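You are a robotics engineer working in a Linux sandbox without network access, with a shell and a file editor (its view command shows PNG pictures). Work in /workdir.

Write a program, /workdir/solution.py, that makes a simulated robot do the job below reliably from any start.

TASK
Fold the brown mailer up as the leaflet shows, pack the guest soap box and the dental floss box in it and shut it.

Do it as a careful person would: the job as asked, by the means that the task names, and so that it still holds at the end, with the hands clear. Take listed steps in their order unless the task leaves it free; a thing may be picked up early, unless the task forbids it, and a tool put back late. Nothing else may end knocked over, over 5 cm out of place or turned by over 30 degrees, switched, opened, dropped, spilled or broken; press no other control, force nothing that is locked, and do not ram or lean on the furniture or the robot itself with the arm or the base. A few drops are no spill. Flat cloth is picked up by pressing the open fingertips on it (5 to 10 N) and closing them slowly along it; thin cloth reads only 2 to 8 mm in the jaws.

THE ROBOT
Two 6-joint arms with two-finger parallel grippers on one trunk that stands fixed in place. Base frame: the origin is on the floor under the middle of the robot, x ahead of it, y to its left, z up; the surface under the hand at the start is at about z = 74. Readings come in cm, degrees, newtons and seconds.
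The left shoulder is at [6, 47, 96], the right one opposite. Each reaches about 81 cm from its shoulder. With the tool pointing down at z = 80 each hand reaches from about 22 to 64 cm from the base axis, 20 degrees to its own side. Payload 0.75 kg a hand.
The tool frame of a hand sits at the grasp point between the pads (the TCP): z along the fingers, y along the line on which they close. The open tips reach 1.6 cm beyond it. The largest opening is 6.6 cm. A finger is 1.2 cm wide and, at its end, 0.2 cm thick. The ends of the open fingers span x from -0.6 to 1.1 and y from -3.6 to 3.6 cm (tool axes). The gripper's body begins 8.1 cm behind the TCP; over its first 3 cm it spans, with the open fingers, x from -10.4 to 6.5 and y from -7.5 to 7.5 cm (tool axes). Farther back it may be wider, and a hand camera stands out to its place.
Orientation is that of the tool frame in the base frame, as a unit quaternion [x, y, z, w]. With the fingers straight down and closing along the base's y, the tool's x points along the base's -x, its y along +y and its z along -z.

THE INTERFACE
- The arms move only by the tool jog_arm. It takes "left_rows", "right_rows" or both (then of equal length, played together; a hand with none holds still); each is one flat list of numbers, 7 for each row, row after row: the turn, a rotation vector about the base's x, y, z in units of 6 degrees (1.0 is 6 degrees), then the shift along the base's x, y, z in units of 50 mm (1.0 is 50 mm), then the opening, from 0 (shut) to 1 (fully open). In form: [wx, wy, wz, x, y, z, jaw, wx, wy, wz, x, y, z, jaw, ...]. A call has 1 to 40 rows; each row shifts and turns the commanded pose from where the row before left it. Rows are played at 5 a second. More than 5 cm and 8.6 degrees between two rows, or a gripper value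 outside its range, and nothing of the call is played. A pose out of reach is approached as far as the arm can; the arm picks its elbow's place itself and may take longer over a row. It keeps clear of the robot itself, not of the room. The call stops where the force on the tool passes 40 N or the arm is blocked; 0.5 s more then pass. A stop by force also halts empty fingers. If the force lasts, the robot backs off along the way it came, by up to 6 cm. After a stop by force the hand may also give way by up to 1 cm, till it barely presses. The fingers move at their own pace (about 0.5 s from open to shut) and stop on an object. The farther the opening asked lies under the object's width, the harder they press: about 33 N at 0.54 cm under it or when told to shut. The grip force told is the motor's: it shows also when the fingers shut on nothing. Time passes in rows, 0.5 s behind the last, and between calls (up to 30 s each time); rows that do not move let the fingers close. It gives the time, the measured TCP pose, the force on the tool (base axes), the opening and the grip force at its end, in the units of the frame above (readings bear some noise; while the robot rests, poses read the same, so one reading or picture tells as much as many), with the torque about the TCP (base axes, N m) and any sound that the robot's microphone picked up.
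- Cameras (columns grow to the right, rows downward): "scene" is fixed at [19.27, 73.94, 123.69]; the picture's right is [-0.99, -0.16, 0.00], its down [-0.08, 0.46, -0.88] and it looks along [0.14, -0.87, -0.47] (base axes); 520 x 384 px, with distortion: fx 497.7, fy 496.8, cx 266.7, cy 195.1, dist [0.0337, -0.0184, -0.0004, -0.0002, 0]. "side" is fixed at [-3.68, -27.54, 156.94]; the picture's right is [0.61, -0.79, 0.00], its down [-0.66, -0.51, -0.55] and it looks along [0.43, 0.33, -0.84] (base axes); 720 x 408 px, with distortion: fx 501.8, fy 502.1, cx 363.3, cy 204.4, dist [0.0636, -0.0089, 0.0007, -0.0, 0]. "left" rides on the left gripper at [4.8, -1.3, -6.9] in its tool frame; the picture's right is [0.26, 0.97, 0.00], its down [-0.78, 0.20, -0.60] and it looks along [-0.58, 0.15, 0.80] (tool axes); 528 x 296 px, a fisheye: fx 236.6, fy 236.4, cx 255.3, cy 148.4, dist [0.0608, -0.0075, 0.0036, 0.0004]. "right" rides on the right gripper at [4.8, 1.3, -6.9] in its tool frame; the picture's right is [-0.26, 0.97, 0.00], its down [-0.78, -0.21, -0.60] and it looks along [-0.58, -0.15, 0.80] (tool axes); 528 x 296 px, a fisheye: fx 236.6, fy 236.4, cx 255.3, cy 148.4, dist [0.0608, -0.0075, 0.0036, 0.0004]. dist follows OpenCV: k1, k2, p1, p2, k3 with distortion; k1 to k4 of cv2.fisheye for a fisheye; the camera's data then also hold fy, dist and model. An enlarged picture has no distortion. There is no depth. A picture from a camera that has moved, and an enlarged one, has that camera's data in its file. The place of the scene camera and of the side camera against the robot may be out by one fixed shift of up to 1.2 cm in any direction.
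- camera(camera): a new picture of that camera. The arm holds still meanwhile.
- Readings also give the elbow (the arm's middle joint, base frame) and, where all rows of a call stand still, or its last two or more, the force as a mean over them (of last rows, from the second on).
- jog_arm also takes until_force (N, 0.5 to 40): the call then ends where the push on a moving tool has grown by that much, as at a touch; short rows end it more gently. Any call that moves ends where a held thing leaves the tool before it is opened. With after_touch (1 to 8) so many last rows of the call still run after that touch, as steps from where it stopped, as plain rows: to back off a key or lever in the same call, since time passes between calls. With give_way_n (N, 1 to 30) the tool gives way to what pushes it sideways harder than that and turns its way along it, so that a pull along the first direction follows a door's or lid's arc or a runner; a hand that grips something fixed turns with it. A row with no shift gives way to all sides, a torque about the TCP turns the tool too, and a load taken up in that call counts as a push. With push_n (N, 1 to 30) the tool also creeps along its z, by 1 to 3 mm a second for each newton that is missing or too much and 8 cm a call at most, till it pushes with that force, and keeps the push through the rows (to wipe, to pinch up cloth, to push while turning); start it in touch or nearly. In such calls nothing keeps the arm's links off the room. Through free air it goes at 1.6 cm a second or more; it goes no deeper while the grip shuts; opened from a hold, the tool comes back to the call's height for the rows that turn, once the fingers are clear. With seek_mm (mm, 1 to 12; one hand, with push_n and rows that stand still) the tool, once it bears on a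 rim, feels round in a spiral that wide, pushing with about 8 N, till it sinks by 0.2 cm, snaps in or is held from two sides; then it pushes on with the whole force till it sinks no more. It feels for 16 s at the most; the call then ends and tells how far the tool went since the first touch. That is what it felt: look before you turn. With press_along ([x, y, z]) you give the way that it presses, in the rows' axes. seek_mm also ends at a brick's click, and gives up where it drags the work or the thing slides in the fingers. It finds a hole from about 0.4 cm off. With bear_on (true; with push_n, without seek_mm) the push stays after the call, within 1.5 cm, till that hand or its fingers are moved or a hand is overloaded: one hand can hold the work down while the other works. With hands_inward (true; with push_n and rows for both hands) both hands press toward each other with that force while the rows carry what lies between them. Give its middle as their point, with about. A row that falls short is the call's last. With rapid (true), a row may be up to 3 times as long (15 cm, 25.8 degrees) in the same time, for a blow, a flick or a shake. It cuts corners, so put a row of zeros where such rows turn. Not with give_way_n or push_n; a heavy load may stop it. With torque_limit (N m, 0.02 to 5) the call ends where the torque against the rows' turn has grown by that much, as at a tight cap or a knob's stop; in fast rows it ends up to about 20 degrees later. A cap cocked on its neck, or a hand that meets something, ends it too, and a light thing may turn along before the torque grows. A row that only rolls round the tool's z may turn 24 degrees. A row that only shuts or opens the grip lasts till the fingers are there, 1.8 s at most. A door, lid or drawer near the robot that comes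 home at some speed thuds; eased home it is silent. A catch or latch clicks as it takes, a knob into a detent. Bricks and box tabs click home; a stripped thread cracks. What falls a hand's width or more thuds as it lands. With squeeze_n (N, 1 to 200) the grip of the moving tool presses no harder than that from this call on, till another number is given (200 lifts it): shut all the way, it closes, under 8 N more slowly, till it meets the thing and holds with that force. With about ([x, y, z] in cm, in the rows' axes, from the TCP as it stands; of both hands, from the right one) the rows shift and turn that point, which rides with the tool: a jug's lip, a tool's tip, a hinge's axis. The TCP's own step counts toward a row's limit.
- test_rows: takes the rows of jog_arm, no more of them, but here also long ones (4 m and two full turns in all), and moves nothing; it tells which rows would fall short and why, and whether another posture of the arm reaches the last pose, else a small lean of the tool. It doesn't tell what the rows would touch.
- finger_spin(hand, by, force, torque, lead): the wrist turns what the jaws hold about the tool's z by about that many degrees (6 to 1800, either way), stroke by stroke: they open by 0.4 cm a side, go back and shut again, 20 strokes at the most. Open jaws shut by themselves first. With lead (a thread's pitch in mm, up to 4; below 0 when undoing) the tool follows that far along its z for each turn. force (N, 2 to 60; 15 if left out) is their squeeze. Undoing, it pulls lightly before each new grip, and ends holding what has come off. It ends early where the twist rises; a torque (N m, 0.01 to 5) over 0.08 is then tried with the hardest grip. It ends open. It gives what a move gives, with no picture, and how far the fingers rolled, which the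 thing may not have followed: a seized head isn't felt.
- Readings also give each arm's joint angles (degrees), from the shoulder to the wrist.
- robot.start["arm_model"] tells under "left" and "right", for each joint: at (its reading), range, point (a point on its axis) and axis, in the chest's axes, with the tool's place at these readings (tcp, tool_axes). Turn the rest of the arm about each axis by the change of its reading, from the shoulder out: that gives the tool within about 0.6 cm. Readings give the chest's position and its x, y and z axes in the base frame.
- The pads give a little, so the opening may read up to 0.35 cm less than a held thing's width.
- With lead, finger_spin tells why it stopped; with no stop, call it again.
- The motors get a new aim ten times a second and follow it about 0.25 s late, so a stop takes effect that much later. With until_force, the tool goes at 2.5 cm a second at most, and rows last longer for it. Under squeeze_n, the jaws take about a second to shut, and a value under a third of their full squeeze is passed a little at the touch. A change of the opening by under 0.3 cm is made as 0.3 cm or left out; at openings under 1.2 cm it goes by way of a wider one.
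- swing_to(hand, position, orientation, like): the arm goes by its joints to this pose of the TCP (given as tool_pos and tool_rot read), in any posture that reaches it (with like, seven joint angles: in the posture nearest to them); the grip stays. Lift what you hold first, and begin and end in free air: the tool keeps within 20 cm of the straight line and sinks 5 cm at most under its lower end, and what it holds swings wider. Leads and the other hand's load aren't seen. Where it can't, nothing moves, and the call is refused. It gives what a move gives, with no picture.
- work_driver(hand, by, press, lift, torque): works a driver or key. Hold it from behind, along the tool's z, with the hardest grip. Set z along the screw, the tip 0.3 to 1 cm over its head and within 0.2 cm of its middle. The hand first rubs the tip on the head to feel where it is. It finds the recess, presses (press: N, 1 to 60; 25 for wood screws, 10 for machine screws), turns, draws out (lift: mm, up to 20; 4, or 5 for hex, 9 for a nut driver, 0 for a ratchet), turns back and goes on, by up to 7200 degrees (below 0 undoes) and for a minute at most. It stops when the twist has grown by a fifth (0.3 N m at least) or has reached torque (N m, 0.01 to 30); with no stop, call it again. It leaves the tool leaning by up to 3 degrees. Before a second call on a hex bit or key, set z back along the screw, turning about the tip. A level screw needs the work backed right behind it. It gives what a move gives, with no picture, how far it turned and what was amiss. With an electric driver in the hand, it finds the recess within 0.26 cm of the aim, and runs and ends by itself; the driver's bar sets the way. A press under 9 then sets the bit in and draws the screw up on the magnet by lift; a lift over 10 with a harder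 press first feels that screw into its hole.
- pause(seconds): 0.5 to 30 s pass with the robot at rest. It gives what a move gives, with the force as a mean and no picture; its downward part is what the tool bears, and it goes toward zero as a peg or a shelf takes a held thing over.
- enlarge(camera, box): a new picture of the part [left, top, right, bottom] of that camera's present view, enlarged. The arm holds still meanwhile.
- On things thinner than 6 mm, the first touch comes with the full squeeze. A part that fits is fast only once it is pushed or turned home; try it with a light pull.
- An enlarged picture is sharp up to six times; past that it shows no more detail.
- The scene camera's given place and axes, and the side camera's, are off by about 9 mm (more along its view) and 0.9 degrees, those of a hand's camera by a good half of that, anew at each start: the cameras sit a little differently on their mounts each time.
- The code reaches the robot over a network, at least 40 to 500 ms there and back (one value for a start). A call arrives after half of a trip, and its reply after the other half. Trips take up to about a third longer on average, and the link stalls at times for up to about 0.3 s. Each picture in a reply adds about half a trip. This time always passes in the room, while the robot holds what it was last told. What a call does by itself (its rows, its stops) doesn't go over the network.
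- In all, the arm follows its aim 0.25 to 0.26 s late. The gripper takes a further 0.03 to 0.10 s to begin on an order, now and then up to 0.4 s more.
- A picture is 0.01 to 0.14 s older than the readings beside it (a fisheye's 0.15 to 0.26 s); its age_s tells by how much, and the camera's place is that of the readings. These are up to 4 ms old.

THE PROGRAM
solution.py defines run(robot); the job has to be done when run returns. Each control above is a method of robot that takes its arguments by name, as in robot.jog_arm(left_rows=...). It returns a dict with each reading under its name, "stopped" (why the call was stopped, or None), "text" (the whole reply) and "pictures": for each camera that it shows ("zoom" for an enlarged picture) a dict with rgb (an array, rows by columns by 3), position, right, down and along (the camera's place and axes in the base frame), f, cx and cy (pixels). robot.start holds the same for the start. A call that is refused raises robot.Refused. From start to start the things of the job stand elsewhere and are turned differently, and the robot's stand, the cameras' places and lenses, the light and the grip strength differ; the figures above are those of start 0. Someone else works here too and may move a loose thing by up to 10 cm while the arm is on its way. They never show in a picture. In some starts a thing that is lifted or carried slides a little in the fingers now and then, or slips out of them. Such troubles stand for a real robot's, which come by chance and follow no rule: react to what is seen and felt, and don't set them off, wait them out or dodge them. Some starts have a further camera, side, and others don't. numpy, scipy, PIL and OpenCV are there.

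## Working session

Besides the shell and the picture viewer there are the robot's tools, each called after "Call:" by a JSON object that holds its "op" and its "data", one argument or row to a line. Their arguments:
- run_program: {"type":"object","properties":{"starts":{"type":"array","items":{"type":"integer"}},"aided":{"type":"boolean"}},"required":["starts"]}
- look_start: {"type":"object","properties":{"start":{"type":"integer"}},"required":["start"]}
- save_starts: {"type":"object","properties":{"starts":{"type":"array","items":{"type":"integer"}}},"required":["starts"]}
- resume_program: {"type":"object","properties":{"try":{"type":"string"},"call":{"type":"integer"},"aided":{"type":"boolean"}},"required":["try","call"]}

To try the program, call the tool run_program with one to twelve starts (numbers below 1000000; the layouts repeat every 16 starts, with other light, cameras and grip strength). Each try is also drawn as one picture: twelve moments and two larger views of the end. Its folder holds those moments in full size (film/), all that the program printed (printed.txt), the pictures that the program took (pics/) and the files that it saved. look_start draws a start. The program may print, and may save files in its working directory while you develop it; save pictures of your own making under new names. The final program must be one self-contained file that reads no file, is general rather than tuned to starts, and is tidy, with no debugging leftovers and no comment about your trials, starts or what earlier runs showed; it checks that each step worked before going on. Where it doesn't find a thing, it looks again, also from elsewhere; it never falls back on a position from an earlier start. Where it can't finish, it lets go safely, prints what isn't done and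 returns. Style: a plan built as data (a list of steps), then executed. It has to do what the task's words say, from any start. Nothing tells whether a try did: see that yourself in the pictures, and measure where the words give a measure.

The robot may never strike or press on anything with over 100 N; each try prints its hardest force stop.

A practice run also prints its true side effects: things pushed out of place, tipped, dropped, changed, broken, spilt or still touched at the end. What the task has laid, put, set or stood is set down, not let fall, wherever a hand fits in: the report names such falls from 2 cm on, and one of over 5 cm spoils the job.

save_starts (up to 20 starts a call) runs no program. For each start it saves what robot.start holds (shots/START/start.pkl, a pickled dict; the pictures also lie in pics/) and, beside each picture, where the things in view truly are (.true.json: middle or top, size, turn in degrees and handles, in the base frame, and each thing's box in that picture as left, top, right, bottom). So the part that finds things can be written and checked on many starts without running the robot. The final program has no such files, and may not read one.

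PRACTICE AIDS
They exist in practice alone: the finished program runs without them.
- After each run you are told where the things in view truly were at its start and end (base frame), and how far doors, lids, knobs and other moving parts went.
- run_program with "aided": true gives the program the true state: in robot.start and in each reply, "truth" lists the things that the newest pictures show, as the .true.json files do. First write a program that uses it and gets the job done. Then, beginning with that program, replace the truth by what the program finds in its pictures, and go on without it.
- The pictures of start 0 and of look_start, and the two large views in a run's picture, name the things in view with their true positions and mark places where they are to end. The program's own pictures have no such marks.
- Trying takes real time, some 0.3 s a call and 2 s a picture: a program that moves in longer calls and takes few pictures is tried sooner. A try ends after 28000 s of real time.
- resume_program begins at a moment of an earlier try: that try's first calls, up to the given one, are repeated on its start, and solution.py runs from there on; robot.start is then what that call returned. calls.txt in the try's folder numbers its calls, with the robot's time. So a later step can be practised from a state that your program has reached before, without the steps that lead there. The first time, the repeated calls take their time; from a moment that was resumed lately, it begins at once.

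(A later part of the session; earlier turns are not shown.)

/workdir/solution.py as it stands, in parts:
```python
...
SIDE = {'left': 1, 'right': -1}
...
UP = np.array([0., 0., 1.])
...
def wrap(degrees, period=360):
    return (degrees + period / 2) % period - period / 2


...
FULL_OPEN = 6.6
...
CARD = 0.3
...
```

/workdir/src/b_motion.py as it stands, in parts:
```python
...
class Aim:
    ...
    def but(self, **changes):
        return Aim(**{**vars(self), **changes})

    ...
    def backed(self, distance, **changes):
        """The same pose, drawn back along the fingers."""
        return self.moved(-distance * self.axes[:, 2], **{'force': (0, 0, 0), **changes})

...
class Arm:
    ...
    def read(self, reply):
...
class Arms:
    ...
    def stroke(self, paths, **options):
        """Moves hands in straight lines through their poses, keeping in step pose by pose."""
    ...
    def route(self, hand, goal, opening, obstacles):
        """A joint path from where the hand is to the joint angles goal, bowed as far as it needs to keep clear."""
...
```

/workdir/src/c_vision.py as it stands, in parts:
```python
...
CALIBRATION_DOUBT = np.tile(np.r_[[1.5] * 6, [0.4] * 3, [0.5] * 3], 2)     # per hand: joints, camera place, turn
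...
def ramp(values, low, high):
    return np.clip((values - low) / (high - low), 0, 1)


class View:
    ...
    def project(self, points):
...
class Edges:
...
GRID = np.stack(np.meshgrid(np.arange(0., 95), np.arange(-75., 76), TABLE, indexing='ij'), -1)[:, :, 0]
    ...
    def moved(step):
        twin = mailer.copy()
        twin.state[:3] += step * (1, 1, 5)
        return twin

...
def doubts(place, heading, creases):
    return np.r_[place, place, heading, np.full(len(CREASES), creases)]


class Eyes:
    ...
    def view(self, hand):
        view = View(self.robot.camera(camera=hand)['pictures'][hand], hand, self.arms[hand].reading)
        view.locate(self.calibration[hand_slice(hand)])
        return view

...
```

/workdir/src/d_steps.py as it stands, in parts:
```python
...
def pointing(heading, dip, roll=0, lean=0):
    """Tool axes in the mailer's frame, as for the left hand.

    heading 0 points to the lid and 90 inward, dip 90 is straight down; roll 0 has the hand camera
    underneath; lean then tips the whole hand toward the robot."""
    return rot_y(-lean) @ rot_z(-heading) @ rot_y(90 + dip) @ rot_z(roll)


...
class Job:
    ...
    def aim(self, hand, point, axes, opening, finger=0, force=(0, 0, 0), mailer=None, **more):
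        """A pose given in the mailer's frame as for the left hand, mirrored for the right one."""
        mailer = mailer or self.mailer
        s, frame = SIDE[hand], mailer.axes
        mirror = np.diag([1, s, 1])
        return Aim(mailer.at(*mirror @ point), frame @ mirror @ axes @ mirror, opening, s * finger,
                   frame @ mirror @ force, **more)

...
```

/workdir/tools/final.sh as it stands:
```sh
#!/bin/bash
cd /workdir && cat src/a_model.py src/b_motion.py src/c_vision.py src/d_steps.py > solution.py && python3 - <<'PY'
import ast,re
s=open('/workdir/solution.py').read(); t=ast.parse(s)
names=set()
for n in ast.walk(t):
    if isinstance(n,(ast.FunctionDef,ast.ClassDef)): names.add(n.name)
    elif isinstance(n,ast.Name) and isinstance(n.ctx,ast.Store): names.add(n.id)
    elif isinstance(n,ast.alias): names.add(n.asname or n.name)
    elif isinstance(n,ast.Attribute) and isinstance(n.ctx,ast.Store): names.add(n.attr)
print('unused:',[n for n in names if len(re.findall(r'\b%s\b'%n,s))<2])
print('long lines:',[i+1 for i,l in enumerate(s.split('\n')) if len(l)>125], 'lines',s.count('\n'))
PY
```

```bash
cd /workdir && sed -n 430,823p src/d_steps.py
```

```text
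        def braced(path):
            self.arms.stroke({hand: path, OTHER[hand]: [held.but(force=held.force - 0.5 * aim.force * (1, 1, 0), rows=1)
                                                        for aim in path]})

        before = touch.moved(-0.6 * ahead)
        self.follow(hand, [before.moved(3 * UP), before.moved(0.8 * UP)], 1)
        braced([before.but(force=-6 * UP, rows=3), touch.but(force=5 * ahead - 5 * UP, rows=3),
                touch.but(force=push * ahead - 4.5 * UP, rows=5)])
        touch = touch.moved((self.arms[hand].pose(touch.finger).point - touch.point) * (1, 1, 0))
        path = []
        for a in np.linspace(0, angle, 8)[1:]:
            along = ahead * cos(a) - UP * sin(a)
            path.append(touch.moved(length * (ahead - along), force=push * along, pace=0.5))
        braced(path + [path[-1].but(rows=8), path[3], path[3].moved(-1.5 * ahead, force=(0, 0, 0), rows=3)])

    def flick_ear(self, hand, wall):
        s = WALLS[wall]
        self.hold(OTHER[hand], 'pin', (7.5 * s + 2.75, 4), (90, 60), 5.5)
        self.flick(hand, (7.5 * s, 13.2), 90, 4.7)
        self.mailer[f'{hand} {wall} ear'] = 14

    def raise_wall(self, wall):
        self.let_go()
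        self.look()
        s, start, shape = WALLS[wall], max(self.mailer[wall], 0), self.mailer.copy()
        flat = start < 22
        dip, most, rest = (3, 59, 31) if flat else (27, 164, 88)
        place = self.mailer.state[:3]
        goal = place * (1, 1, 0) if flat else self.places['box']

        def at(hand, angle, opening=0, finger=0, down=0, carried=0, **more):
            ear = f'{hand} {wall} ear'
            shape.state[:3] = place + carried * (goal - place)
            shape[wall], shape[ear] = angle, 43 if flat else np.interp(angle, (35, 90, 164), (28, -8, -38))
            point = self.seen_by(hand, ear, s * (HALF_DEPTH + 3.1), EAR_HINGE + 1.8, CARD / 2, shape)
            axes = pointing(90 - s * shape[ear], dip, 0, s * (angle - 90))
            return self.aim(hand, point, axes, opening, finger, -down * UP, shape, **more)

        def fold(hand):
            path = slide_in(at(hand, 0, 3.6, s).backed(5.9), 2.4) if start < 12 else \
                [at(hand, start, 5).backed(distance) for distance in (8, 5, 2.5, 0)]
            path += [at(hand, start, rows=6), at(hand, start, rows=2)]
            for part in np.linspace(0, 1, 11)[1:]:
                angle = start + part * (most - start)
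                path.append(at(hand, angle, down=angle / 40, carried=ramp(part, 0.2, 0.8)))
            return path

        def release(hand):
            free = at(hand, rest, 4, carried=1, rows=3)
            return [at(hand, angle, down=2, carried=1) for angle in np.linspace(most, rest, 5)[1:]] \
                + [free.but(opening=0, rows=4), free, free.backed(6, pace=2.5)]

        self.together(fold, 1)
        self.arms.wait(9)
        self.arms.stroke({hand: release(hand) for hand in SIDE})
        self.mailer = shape

    def fold_ear(self, hand, wall):
        """Pushes an ear far in with one finger, while the other backs the wall from outside."""
        self.hold(OTHER[hand], *INSIDE_PIN)
        s, ear = WALLS[wall], f'{hand} {wall} ear'
        start = min(self.mailer[ear], 60)

        def at(angle, behind=0.15, **more):
            along = np.interp(angle, (0, 60, 140), (3.6, 3.4, 3.9))
            shape = self.mailer.but({wall: 90, ear: angle})
            point = self.seen_by(hand, ear, s * (HALF_DEPTH + 2.7), EAR_HINGE + along, CARD / 2 - behind, shape)
            span = HALF_DEPTH + CARD / 2 - s * point[0] + np.interp(angle, (100, 122), (1.2, 0.1))
            return self.aim(hand, point, pointing(90 - 3 * s, 25), span * ramp(angle, 30, 75), -s, **{'pace': 0.7, **more})

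        path = [at(start, 2).backed(4), at(start, 2, pace=1.5)]
        self.follow(hand, path + [at(angle) for angle in np.linspace(start + 10, 148, 10)], 1)
        self.arms.wait(7)
        self.arms.stroke({hand: [at(122), at(100), at(85), at(75).backed(4, pace=2)]})
        self.mailer[ear] = 84

    def flick_side(self, hand):
        self.hold(OTHER[hand], *INSIDE_PIN)
        self.flick(hand, (0.1, 21), 90, 5.7)
        self.mailer = self.mailer.but({hand + ' outer': 5, hand + ' top': 1, hand + ' inner': 1})

    def raise_side(self, hand):
        """Slides the lower fingertip under a side's lifted edge and stands the side up for a while."""
        self.hold(OTHER[hand], 'clamp')

        def at(v, z, **more):
            return self.aim(hand, (-2.2, v, z), pointing(90, 34, -90), FULL_OPEN, 1, **more)

        arc = [at(HALF_WIDTH + radius * cos(angle) + CARD, radius * sin(angle), pace=1.2)
               for angle, radius in [(8, 10.2), (18, 9.7), (35, 9.5), (52, 9.5), (70, 9.5), (90, 9.5)]]
        self.follow(hand, slide_in(at(22.2, 0), 2) + arc, 1)
        self.arms.wait(2)
        self.arms.stroke({hand: arc[:1:-1] + [arc[2].backed(4)]})
        self.mailer[hand + ' outer'] = 38

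    def over_side(self, hand, v, z, dip=90, lean=26, opening=0, finger=-1, **more):
        """A pose astride a side wall, leaning away from the lid; finger -1 is the inner one."""
        axes = pointing(90, dip, -90) @ rot_y(-lean)
        return self.aim(hand, (-0.8, v, z), axes, opening, finger, **{'pace': 0.8, **more})

    def roll_side(self, hand):
        """Rolls a raised side over the ears; one that has sprung open again is first pushed up from behind."""
        self.hold(OTHER[hand], 'clamp')
        names, at = [f'{hand} {name}' for name in ROLL], partial(self.over_side, hand)
        outer, curl = self.mailer[names[0]], self.mailer[names[1]] + self.mailer[names[2]]

        def outside(panel, v, outer, curl=0):
            top = min(0.6 * curl, 88)
            shape = self.mailer.but(dict(zip(names, (outer, top, curl - top))))
            return self.seen_by(hand, f'{hand} {panel}', 0, v, -0.1, shape)[1:]

        def on(outer, curl, radius, dip=90, lean=26):
            v, z = outside('inner', INNER_HINGE + radius, outer, curl)
            return at(v, z, dip, lean, (np.interp(curl, (20, 90, 130), (12, 10.6, 9.3)) - v) / sin(dip) * (outer > 80))

        def behind(outer):
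            return at(*outside('outer', HALF_WIDTH + 4.3, outer), max(outer - 26, 28), np.interp(outer, (70, 90), (5, 12)),
                      FULL_OPEN, 1)

        if curl > 60:
            start = min(outer, 48) - 15
            path = [behind(start).backed(7)] + [behind(angle) for angle in np.linspace(start, 90, 4)] \
                + [at(9, 4.4, dip, lean, opening, 1, force=(0, -push, 0), rows=4)
                   for dip, lean, opening, push in [(66, 16, 6, 3.5), (73, 22, 4.8, 3), (77, 26, 4.1, 1.5)]]
        else:
            path = [on(15, 0, 4, 48, 5).backed(3), on(22, 0, 4, 48, 5), on(40, 5, 4, 48, 5), on(58, 7, 4, 52, 5),
                    on(72, 9, 3.5, 60, 5), on(86, 20, 3, 66, 10), on(90, 45, 2.8, 68, 16), on(90, 68, 2.8, 72, 22),
                    on(90, 90, 2.8, 74), on(90, 110, 2.8, 76)]
        path += [on(90, 130, 3.4, 80), on(90, 142, 4.4, 88), at(5.8, 1.8, 95, opening=3.8),
                 at(6.2, 1.6, 99, opening=3.6, rows=3)]
        if outer <= 84:
            self.secured[hand], self.arms.heard = False, ''
        self.follow(hand, path, 1)
        self.mailer = self.mailer.but(dict.fromkeys(names, 90))
        self.latch_side(hand)

    def latch_side(self, hand):
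        """Pinches a rolled side and tilts the fingers, which levers its inner wall down, till the tab clicks."""
        at = partial(self.over_side, hand, finger=0, rows=2)
        pinch, lever, loose = at(8.5, 2.6), at(8.75, 2.6, 105, force=-7 * UP), at(8.4, 2.6, opening=1.9)
        for _ in range(4):
            self.arms.stroke({hand: [pinch.but(rows=6), pinch.but(rows=3), lever.but(rows=6), lever,
                                     at(8.6, 2.6, 104, opening=2.2), at(8.6, 2.6, 103, opening=2.2), loose]})
            self.secured[hand] = 'click' in self.arms.heard
            if self.secured[hand]:
                break
        self.arms.stroke({hand: [loose.backed(5.4, opening=2.2), at(12, 11, 80, pace=3, rows=1)]})

    def fold_tuck(self, hand):
        """Grips the tuck flap and turns it forward."""
        self.hold(OTHER[hand], 'steady')
        shape, start = self.mailer.copy(), self.mailer['tuck']

        def at(angle, opening=0, **more):
            shape['tuck'] = angle
            point = self.seen_by(hand, 'tuck', TUCK_HINGE + 3.4, 5.3, CARD / 2, shape)
            axes = pointing(90, 18, 0, shape['back'] + shape['lid'] + angle - 90)
            return self.aim(hand, point, axes, opening, **more)

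        self.follow(hand, [at(start, 4).backed(6), at(start, 4), at(start, rows=5)]
                    + [at(angle) for angle in np.linspace(start, 118, 9)], 0)
        self.arms.wait(1)
        self.arms.stroke({hand: [at(100), at(84), at(68), at(68, 3, rows=3), at(68, 3).backed(7, pace=2.5)]})
        self.mailer['tuck'] = 62

    def bend_wing(self, hand):
        """Grips a wing of the lid and turns it forward."""
        self.hold(OTHER[hand], 'steady')
        wing = hand + ' wing'
        start, lean = self.mailer[wing], self.mailer['back'] + self.mailer['lid'] - 90

        def at(angle, opening=0, **more):
            point = self.seen_by(hand, wing, LID_HINGE + 5.6, WING_HINGE + 2.4, CARD / 2, self.mailer.but({wing: angle}))
            return self.aim(hand, point, pointing(90 - angle, 15, 0, lean), opening, **more)

        self.follow(hand, [at(start, 4.5).backed(7), at(start, 4.5), at(start, rows=6)]
                    + [at(angle) for angle in np.linspace(start, 86, 7)], 0)
        self.arms.wait(3)
        self.arms.stroke({hand: [at(66), at(48), at(48, 4, rows=3), at(48, 4).backed(6, pace=2.5)]})
        self.mailer[wing] = 45

    def press_wing(self, hand):
        """Pushes a wing on toward the lid, and pinches its edge against the lid so that it stays square."""
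        self.hold(OTHER[hand], 'steady')
        wing = hand + ' wing'
        start, axes = self.mailer[wing], pointing(90, 15, 0, self.mailer['back'] + self.mailer['lid'] - 90)

        def at(angle, behind=0.15, **more):
            out = np.interp(angle, (110, 135), (3.7, 4.9))
            point = self.seen_by(hand, wing, LID_HINGE + 5.6, WING_HINGE + out, CARD / 2 - behind,
                                 self.mailer.but({wing: angle}))
            opening = out * sin(angle) + CARD + np.interp(angle, (125, 150), (1, 0))
            return self.aim(hand, point, axes, opening, -1, **{'pace': 0.8, **more}).backed(-1.3 * ramp(angle, 130, 150))

        self.follow(hand, [at(start, 1).backed(6), at(start, 1, pace=1.5)]
                    + [at(angle) for angle in np.linspace(start, 165, 12)], 1)
        self.arms.wait(7)
        pinch = at(165).by_finger(SIDE[hand])
        free = pinch.moved(0.5 * SIDE[hand] * pinch.axes[:, 1], opening=FULL_OPEN, rows=8)
        self.arms.stroke({hand: [free, free.but(rows=2), free.backed(11, pace=2)]})
        self.mailer[wing] = 95

    def steady(self, hand):
        """Presses on the top of a side wall; the lower fingertip, set against the wall, places the upper one."""
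        on = self.aim(hand, (-0.8, 8.05, 6.1), pointing(90, 27, -90), 1.5, -1, -18 * UP, rows=4)
        above = on.moved(0.65 * UP, force=(0, 0, 0), pace=0.6)
        beside = above.moved(2 * SIDE[hand] * self.mailer.axes[:, 1])
        return [beside.backed(3), beside, above, on]

    def on_lid(self, hand, angle, behind=0.15, **more):
        """The shut fingertips on the outside of the lid, near the tuck flap."""
        point = self.seen_by(hand, 'lid', TUCK_HINGE - 1.8, 3, CARD / 2 - behind, self.mailer.but({'lid': angle}))
        return self.aim(hand, point, pointing(90, 38, 180, np.interp(angle, (0, 70), (-23, 0))), 0, **{'pace': 1, **more})

    def lower_lid(self, hand):
        self.hold(OTHER[hand], 'steady')
        lid = self.mailer['lid']
        self.follow(hand, [self.on_lid(hand, lid, 2.3).backed(5), self.on_lid(hand, lid, 2.3)]
                    + [self.on_lid(hand, angle) for angle in np.linspace(lid, 70, 8)], 1)
        self.arms.wait(3)
        path = [self.on_lid(hand, angle) for angle in (55, 40, 30)]
        self.arms.stroke({hand: path + [path[-1].backed(5, pace=2)]})
        self.mailer['lid'] = 38

    def tuck_in(self, hand):
        """Pinches the tuck flap under the lid, near the steadying hand, and leads it behind the front wall."""
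        self.hold(OTHER[hand], 'steady')

        def at(lid, tuck, push=0.0, gap=0.0, **more):
            back = np.interp(push, (0, 3), (self.mailer['back'], 85))
            shape = self.mailer.but({'back': back, 'lid': lid, 'tuck': tuck})
            return self.aim(hand, self.seen_by(hand, 'tuck', TUCK_HINGE + 3.2, -3.5, -0.1, shape),
                            pointing(90, 40, 180, back + lid + tuck / 2 - 180), 6.4 * cos(tuck / 2) + 0.4 + gap, 1,
                            -push * vec(cos(back + lid), 0, sin(back + lid)), **{'pace': 0.7, **more})

        def atop(lid, press, **more):
            point = self.seen_by(hand, 'lid', TUCK_HINGE - 3.2, -3.5, -0.1, self.mailer.but({'back': 87, 'lid': lid}))
            return self.aim(hand, point, pointing(90, 40, 180, 8), 5.8, -1, -press * UP, **{'pace': 0.7, **more})

        lid, tuck = self.mailer['lid'], self.mailer['tuck']
        tipped = min(lid + 10, 62)
        reach = at(lid, tuck, pace=1.5).moved(self.mailer.frames()['lid'][0] @ (0.9, 0, -1.1))
        bend = [at(tipped + part * (45 - tipped), tuck + part * (115 - tuck), 5 * part, ramp(part, 0, 0.3), rows=2)
                for part in np.linspace(0, 1, 5)]
        self.follow(hand, [reach.backed(5), reach, at(tipped, tuck).moved(0.7 * UP)] + bend + [at(45, 115, 5, rows=6)]
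                    + [at(angle, 115, 3) for angle in np.linspace(45, 72, 6)], 1)
        self.arms.stroke({hand: [atop(76, 1, rows=5), atop(83, 4)]})
        self.arms.stroke({hand: [atop(70, 0), atop(65, 0).backed(9, pace=2)]})
        self.mailer['lid'], self.mailer['tuck'] = 83, 93

    def shut_lid(self, hand):
        self.hold(OTHER[hand], 'steady')
        above, press = self.on_lid(hand, self.mailer['lid'], 1.5), self.on_lid(hand, 93, force=-13 * UP, rows=5)
        self.follow(hand, [above.backed(5), above, self.on_lid(hand, 90, force=-3 * UP, pace=0.6), press, press,
                           self.on_lid(hand, 80, rows=3), self.on_lid(hand, 80).backed(5, pace=2)], 1)
        self.mailer['lid'] = self.mailer['tuck'] = 90
        self.secured['lid'] = True
        self.let_go()

    # -------- what counts as done

    def is_surveyed(self):
        return bool(self.places)

    def is_within(self, place):
        return bool(np.all(np.abs(self.mailer.local(place)[:2]) < (HALF_DEPTH, HALF_WIDTH)))

    def is_by_the_lid(self, place):
        return self.mailer['back'] > 20 and np.linalg.norm(self.mailer.local(place)) < 27

    def is_aside(self, name):
        """Whether a good lies out of the hands' way and within easy reach."""
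        if name not in self.goods:
            return False
        place = self.goods[name].place
        return all(abs(place[1] - y) > ELBOW_ROOM for _, y, _ in self.places.values()) and place[0] > 26 \
            and np.linalg.norm((place - shoulder(self.nearer_hand(place)))[:2]) < 56.5

    def is_cleared(self, name):
        return self.is_tray() or self.is_aside(name)

    def is_lined_up(self):
        if not self.places:
            return False
        off = self.mailer.state[:3] - self.work_place()
        begun = self.mailer.state[3:].max() > 7
        return self.is_tucked() or max(np.hypot(*off[:2]), abs(off[2]) / 2.5) < (3.5 if begun else 1.8)

    def is_flicked(self, hand, wall):
        return self.mailer[f'{hand} {wall} ear'] > 7 or self.mailer[wall] > 12

    def is_lifted(self, wall):
        return self.mailer[wall] >= 22

    def is_upright(self, wall):
        return self.mailer[wall] > 80 or any(self.mailer[f'{hand} {wall} ear'] > 45 for hand in SIDE)

    def is_turned_in(self, hand, wall):
        return self.mailer[f'{hand} {wall} ear'] > 70 or self.mailer[hand + ' outer'] > 30

    def is_curled(self, hand):
        return self.seen_by(hand, hand + ' inner', 0, 20.85, 0)[2] > 0.8 or self.mailer[hand + ' outer'] > 30

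    def is_rolled(self, hand):
        return self.secured[hand] and self.mailer[hand + ' outer'] > 75

    def is_tray(self):
        return all(map(self.is_rolled, SIDE))

    def is_packed(self, name):
        return name in self.packed

    def is_folded(self, degrees, crease):
        return self.mailer[crease] > degrees or self.is_tucked()

    def is_square(self, wing):
        return self.is_folded(76 if self.mailer['lid'] > 28 else 87, wing)

    def is_tucked(self):
        return self.mailer['lid'] > 65

    def is_shut(self):
        return self.seen and self.secured['lid'] and self.mailer['lid'] > 84


def panel_points(outline, gap=1.5):
    """Points spread over a panel."""
    low, high = outline.min(0), outline.max(0)
    grid = corners(*[np.linspace(a, b, int((b - a) / gap) + 2) for a, b in zip(low, high)], (CARD / 2,))
    inside = [cv2.pointPolygonTest(outline.astype(np.float32), tuple(p[:2]), True) > -0.2 for p in grid]
    return np.vstack([grid[inside], np.c_[outline, np.full(len(outline), CARD / 2)]])


PANEL_POINTS = {name: panel_points(panel['outline']) for name, panel in PANELS.items()}


# ---------------------------------------------------------------- the plan

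# act and done are a method of Job with its arguments; moves names the parts to look at afterwards.
# A step that is not needed is left as it is once its tries are used up.
Step = namedtuple('Step', 'words act done moves tries needed', defaults=((), 4, True))


def make_plan():
    plan = [Step('find the mailer', (Job.survey,), (Job.is_surveyed,))]
    plan += [Step(f'slide the {name} aside', (Job.set_aside, name), (Job.is_cleared, name), needed=False)
             for name in GOODS]
    plan += [Step('line the mailer up', (Job.line_up,), (Job.is_lined_up,), tries=10, needed=False)]
    for wall in WALLS:
        plan += [Step(f'lift the {hand} {wall} ear', (Job.flick_ear, hand, wall), (Job.is_flicked, hand, wall),
                      [f'{hand} {wall} ear'], 6) for hand in SIDE]
        moves = [wall] + [f'{hand} {wall} ear' for hand in SIDE]
        plan += [Step(f'lift the {wall} wall', (Job.raise_wall, wall), (Job.is_lifted, wall), moves),
                 Step(f'stand the {wall} wall up', (Job.raise_wall, wall), (Job.is_folded, 72, wall), moves),
                 Step(f'square the {wall} wall', (Job.raise_wall, wall), (Job.is_upright, wall), moves, 1, False)]
    for hand in ('right', 'left'):
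        plan += [Step(f'turn the {hand} {wall} ear in', (Job.fold_ear, hand, wall), (Job.is_turned_in, hand, wall),
                      [f'{hand} {wall} ear']) for wall in ('front', 'back')]
        plan += [Step(f'lift the {hand} side', (Job.flick_side, hand), (Job.is_curled, hand), [hand + ' outer'], 8)]
    for hand in SIDE:
        plan += [Step(f'raise the {hand} side', (Job.raise_side, hand), (Job.is_folded, 24, hand + ' outer'), [hand], 5),
                 Step(f'roll the {hand} side in', (Job.roll_side, hand), (Job.is_rolled, hand), [hand], 6)]
    plan += [Step(f'pack the {name}', (Job.pack, name), (Job.is_packed, name), tries=7) for name in GOODS]
    plan += [Step('bend the tuck flap', (Job.fold_tuck, 'right'), (Job.is_folded, 40, 'tuck'), ['tuck'])]
    for hand in ('right', 'left'):
        wing = hand + ' wing'
        plan += [Step(f'bend the {wing}', (Job.bend_wing, hand), (Job.is_folded, 30, wing), [wing]),
                 Step(f'square the {wing}', (Job.press_wing, hand), (Job.is_square, wing), [wing])]
    return plan + [Step('lower the lid', (Job.lower_lid, 'left'), (Job.is_folded, 28, 'lid'), ['lid']),
                   Step('tuck the flap in', (Job.tuck_in, 'left'), (Job.is_tucked,), ['lid', 'tuck'], 6),
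                   Step('press the lid shut', (Job.shut_lid, 'left'), (Job.is_shut,), ['lid', 'tuck'])]


def work(job, plan):
    """Always does the first step that is not done, and looks at what came of it."""
    tried = Counter()
    while True:
        left = [step for step in plan
                if not step.done[0](job, *step.done[1:]) and (step.needed or tried[step.words] < step.tries)]
        if not left or tried[left[0].words] == left[0].tries:
            return left
        step = left[0]
        tried[step.words] += 1
        job.attempt(step)


def run(robot):
    job = Job(robot)
    for hand in SIDE:
        with suppress(robot.Refused):
            job.arms.anchor(hand)
    left = [step.words for step in work(job, make_plan()) if step.needed]
    job.withdraw()
    print('Not done: ' + ', '.join(left) if left else 'The mailer is packed and shut.')
```

```bash
cd /workdir && awk 'length>120 {print FILENAME": "FNR": "$0}' src/*.py; sed -n 312,327p src/b_motion.py; sed -n 62,76p src/c_vision.py
```

```text
src/b_motion.py: 320:                 self.play({hand: [(q, openings[hand], np.zeros(3)) for q in route[:count]] for hand, route in routes.items()})
src/c_vision.py: 73:                      'dental floss box': ramp(-self.warmth - self.yellowness, 0.12, 0.24) * ramp(-self.yellowness, -0.05, 0.02)}
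src/c_vision.py: 148:         shade = np.abs(darker) if roughly else np.where(self.cut_shows[:, None], np.maximum(darker, 0), np.abs(darker) * 0.7)
src/c_vision.py: 222:             step = np.linalg.solve(normal + slopes.T @ (slopes * weights[:, None]), pull + slopes.T @ (weights * misfit))
src/c_vision.py: 233:     votes = np.array([[sample(image, view.project(GRID + height * UP)) for image in (image_of(view) * view.open, view.open)]
src/c_vision.py: 240:     evidence = cv2.copyMakeBorder(from_above(views, lambda view: 2 * view.card - 1), 32, 32, 32, 32, cv2.BORDER_CONSTANT)
src/c_vision.py: 284:     others = np.maximum.reduce([view.table[part], view.card[part]] + [view.tint[key][part] for key in GOODS if key != name])
src/c_vision.py: 374:         mailer, self.calibration, share = fit_mailer(views, guess, doubts(1.5, 4, 0.01), np.zeros(24), CALIBRATION_DOUBT)
src/d_steps.py: 110:         self.travel({hand: [self.sight(hand, axes, target, distance, mailer)] for hand in SIDE if hand not in self.holds})
src/d_steps.py: 203:                 self.arms.stroke({hand: [self.arms[hand].aim.but(force=self.arms[hand].aim.force + excess * UP, rows=1)]})
src/d_steps.py: 280:             return [path[0].moved(lift * UP, force=(0, 0, 0)) for lift in (3, 0.8)] + path + [path[-1].but(force=-5 * UP)] \
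src/d_steps.py: 381:             if not again or np.linalg.norm(again.place - good.place) > 1.5 or abs(wrap(again.heading - good.heading, 180)) > 15:
src/d_steps.py: 420:         self.arms.stroke({hand: [free, free.but(rows=3), free.moved(2 * UP), self.aim(hand, (-0.5, 1, 12), PACKING, free.opening)]})
src/d_steps.py: 498:             return self.aim(hand, point, pointing(90 - 3 * s, 25), span * ramp(angle, 30, 75), -s, **{'pace': 0.7, **more})
src/d_steps.py: 546:             return at(*outside('outer', HALF_WIDTH + 4.3, outer), max(outer - 26, 28), np.interp(outer, (70, 90), (5, 12)),
src/d_steps.py: 602:             point = self.seen_by(hand, wing, LID_HINGE + 5.6, WING_HINGE + 2.4, CARD / 2, self.mailer.but({wing: angle}))
src/d_steps.py: 622:             return self.aim(hand, point, axes, opening, -1, **{'pace': 0.8, **more}).backed(-1.3 * ramp(angle, 130, 150))
src/d_steps.py: 642:         return self.aim(hand, point, pointing(90, 38, 180, np.interp(angle, (0, 70), (-23, 0))), 0, **{'pace': 1, **more})
src/d_steps.py: 790:         plan += [Step(f'raise the {hand} side', (Job.raise_side, hand), (Job.is_folded, 24, hand + ' outer'), [hand], 5),

    def cross(self, routes, openings):
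        """Plays joint paths; where a wrist passes through straight, which rows cannot steer, it goes by its joints."""
        while routes:
            count = min((k for route in routes.values() for k, q in enumerate(route) if abs(q[4]) < 10), default=999)
            for hand in routes:
                self[hand].trim = np.zeros(6)
            if count:
                self.play({hand: [(q, openings[hand], np.zeros(3)) for q in route[:count]] for hand, route in routes.items()})
            routes = {hand: route[count:] for hand, route in routes.items() if route[count:]}
            for hand, route in list(routes.items()):
                if abs(route[0][4]) < 10:
                    past = min([k for k, q in enumerate(route) if abs(q[4]) >= 10] + [len(route) - 1, 4])
                    self.anchor(hand, route[past])
                    routes[hand] = route[past + 1:]
            routes = {hand: route for hand, route in routes.items() if route}
        left, _, right = np.linalg.svd(np.stack([picture[key] for key in ('right', 'down', 'along')], 1))
        self.axes = left @ right
        self.nudge, self.weight = np.zeros(6), 1
        if hand:
            tcp, tool = forward(hand, reading)[:2]
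            self.mount = ((self.place - tcp) @ tool, tool.T @ self.axes)
        red, green, blue = np.moveaxis(cv2.GaussianBlur(picture['rgb'].astype(np.float32), (0, 0), 0.8) + 4, 2, 0)
        self.warmth, self.yellowness, self.light = np.log(red / green), np.log(green / blue), np.log(red + 15)
        self.card = ramp(self.warmth, -0.08, 0.1) * ramp(self.warmth + self.yellowness, 0.22, 0.38) \
            * ramp(self.yellowness, 0.1, 0.2)
        self.tint = {'guest soap box': ramp(self.warmth - self.yellowness, 0.04, 0.14) * ramp(self.warmth, 0.05, 0.13),
                     'dental floss box': ramp(-self.warmth - self.yellowness, 0.12, 0.24) * ramp(-self.yellowness, -0.05, 0.02)}
        self.table = ramp(self.yellowness - self.warmth, 0.14, 0.26) * ramp(-self.warmth, -0.03, 0.04) \
            * ramp(self.yellowness, 0, 0.09)
        grey = cv2.blur(np.abs(red - green) + np.abs(green - blue), (3, 3)) < 0.22 * green + 2
```

```bash
cd /workdir && python3 - <<'EOF'
import ast
before={f:ast.dump(ast.parse(open('src/'+f).read())) for f in ('b_motion.py','c_vision.py','d_steps.py')}
import pickle; pickle.dump(before,open('/tmp/before.pkl','wb'))
EOF
tools/e <<'EOF'
sub(B,"for q in route[:count]] for hand, route in routes.items()})","for q in route[:count]]\n                           for hand, route in routes.items()})")
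sub(V,"0.12, 0.24) * ramp(-self.yellowness, -0.05, 0.02)}","0.12, 0.24)\n                     * ramp(-self.yellowness, -0.05, 0.02)}")
sub(V,"shade = np.abs(darker) if roughly else np.where(","shade = np.abs(darker) if roughly else \\\n            np.where(")
sub(V,"(slopes * weights[:, None]), pull + slopes.T","(slopes * weights[:, None]),\n                                   pull + slopes.T")
sub(V,"view.project(GRID + height * UP)) for image in (image_of(view) * view.open, view.open)]","view.project(GRID + height * UP))\n                       for image in (image_of(view) * view.open, view.open)]")
sub(V,"lambda view: 2 * view.card - 1), 32, 32, 32, 32, cv2.BORDER_CONSTANT)","lambda view: 2 * view.card - 1),\n                                  32, 32, 32, 32, cv2.BORDER_CONSTANT)")
sub(V,"view.card[part]] + [view.tint[key][part]","view.card[part]]\n                               + [view.tint[key][part]")
sub(V,"doubts(1.5, 4, 0.01), np.zeros(24), CALIBRATION_DOUBT)","doubts(1.5, 4, 0.01),\n                                                     np.zeros(24), CALIBRATION_DOUBT)")
sub(D,"distance, mailer)] for hand in SIDE if hand not in self.holds})","distance, mailer)]\n                     for hand in SIDE if hand not in self.holds})")
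sub(D,"""            excess = self.arms[hand].force[2] - 25
            if excess > 0:
                self.arms.stroke({hand: [self.arms[hand].aim.but(force=self.arms[hand].aim.force + excess * UP, rows=1)]})""",
"""            held, excess = self.arms[hand].aim, self.arms[hand].force[2] - 25
            if excess > 0:
                self.arms.stroke({hand: [held.but(force=held.force + excess * UP, rows=1)]})""")
sub(D,"""for lift in (3, 0.8)] + path + [path[-1].but(force=-5 * UP)] \\
""","""for lift in (3, 0.8)] \\
                + path + [path[-1].but(force=-5 * UP)] \\
""")
sub(D,"> 1.5 or abs(wrap(again.heading","> 1.5 \\\n                    or abs(wrap(again.heading")
sub(D,"free.moved(2 * UP), self.aim(hand, (-0.5, 1, 12)","free.moved(2 * UP),\n                                 self.aim(hand, (-0.5, 1, 12)")
sub(D,"span * ramp(angle, 30, 75), -s, **{'pace': 0.7, **more})","span * ramp(angle, 30, 75), -s,\n                            **{'pace': 0.7, **more})")
sub(D,"""max(outer - 26, 28), np.interp(outer, (70, 90), (5, 12)),
                      FULL_OPEN, 1)""","""max(outer - 26, 28),
                      np.interp(outer, (70, 90), (5, 12)), FULL_OPEN, 1)""")
sub(D,"WING_HINGE + 2.4, CARD / 2, self.mailer.but({wing: angle}))","WING_HINGE + 2.4, CARD / 2,\n                                 self.mailer.but({wing: angle}))")
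sub(D,"""            return self.aim(hand, point, axes, opening, -1, **{'pace': 0.8, **more}).backed(-1.3 * ramp(angle, 130, 150))""",
"""            aim = self.aim(hand, point, axes, opening, -1, **{'pace': 0.8, **more})
            return aim.backed(-1.3 * ramp(angle, 130, 150))""")
sub(D,"""        return self.aim(hand, point, pointing(90, 38, 180, np.interp(angle, (0, 70), (-23, 0))), 0, **{'pace': 1, **more})""",
"""        axes = pointing(90, 38, 180, np.interp(angle, (0, 70), (-23, 0)))
        return self.aim(hand, point, axes, 0, **{'pace': 1, **more})""")
sub(D,"(Job.is_folded, 24, hand + ' outer'), [hand], 5),","(Job.is_folded, 24, hand + ' outer'),\n                      [hand], 5),")
EOF
tools/final.sh; awk 'length>120' solution.py | wc -l; sed -n 1,60p solution.py; grep -n "open(\|pickle\|truth\|print(" solution.py; cp -r src keep/src_090
```

```text
unused: ['run', '__setitem__']
long lines: [] lines 1809
0
"""Folds a roll-end mailer, packs two small boxes in it and shuts it.

Lengths are in cm. The mailer's frame has its origin on the table under the middle of
the bottom panel, u (first axis) toward the lid, v (second axis) to the left, z up.
"""
import re
from collections import Counter, namedtuple
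from contextlib import suppress
from functools import partial

import cv2
import numpy as np
from scipy.optimize import minimize
from scipy.spatial.transform import Rotation

SIDE = {'left': 1, 'right': -1}
OTHER = {'left': 'right', 'right': 'left'}
TABLE = 74.0
UP = np.array([0., 0., 1.])


class Failed(Exception):
    """A step could not be done."""


# ---------------------------------------------------------------- geometry

def vec(*values):
    return np.array(values, float)


def unit(v):
    return np.asarray(v, float) / np.linalg.norm(v)


def sin(degrees):
    return np.sin(np.radians(degrees))


def cos(degrees):
    return np.cos(np.radians(degrees))


def wrap(degrees, period=360):
    return (degrees + period / 2) % period - period / 2


def turn(axis, degrees):
    """Rotation matrix about a unit axis."""
    x, y, z = axis
    k = np.array([[0, -z, y], [z, 0, -x], [-y, x, 0]], float)
    return np.eye(3) + sin(degrees) * k + (1 - cos(degrees)) * k @ k


def rot_y(degrees):
    c, s = cos(degrees), sin(degrees)
    return np.array([[c, 0, s], [0, 1, 0], [-s, 0, c]])


def rot_z(degrees):
1031:            print(f'Trouble with "{step.words}": {trouble}')
1809:    print('Not done: ' + ', '.join(left) if left else 'The mailer is packed and shut.')
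```

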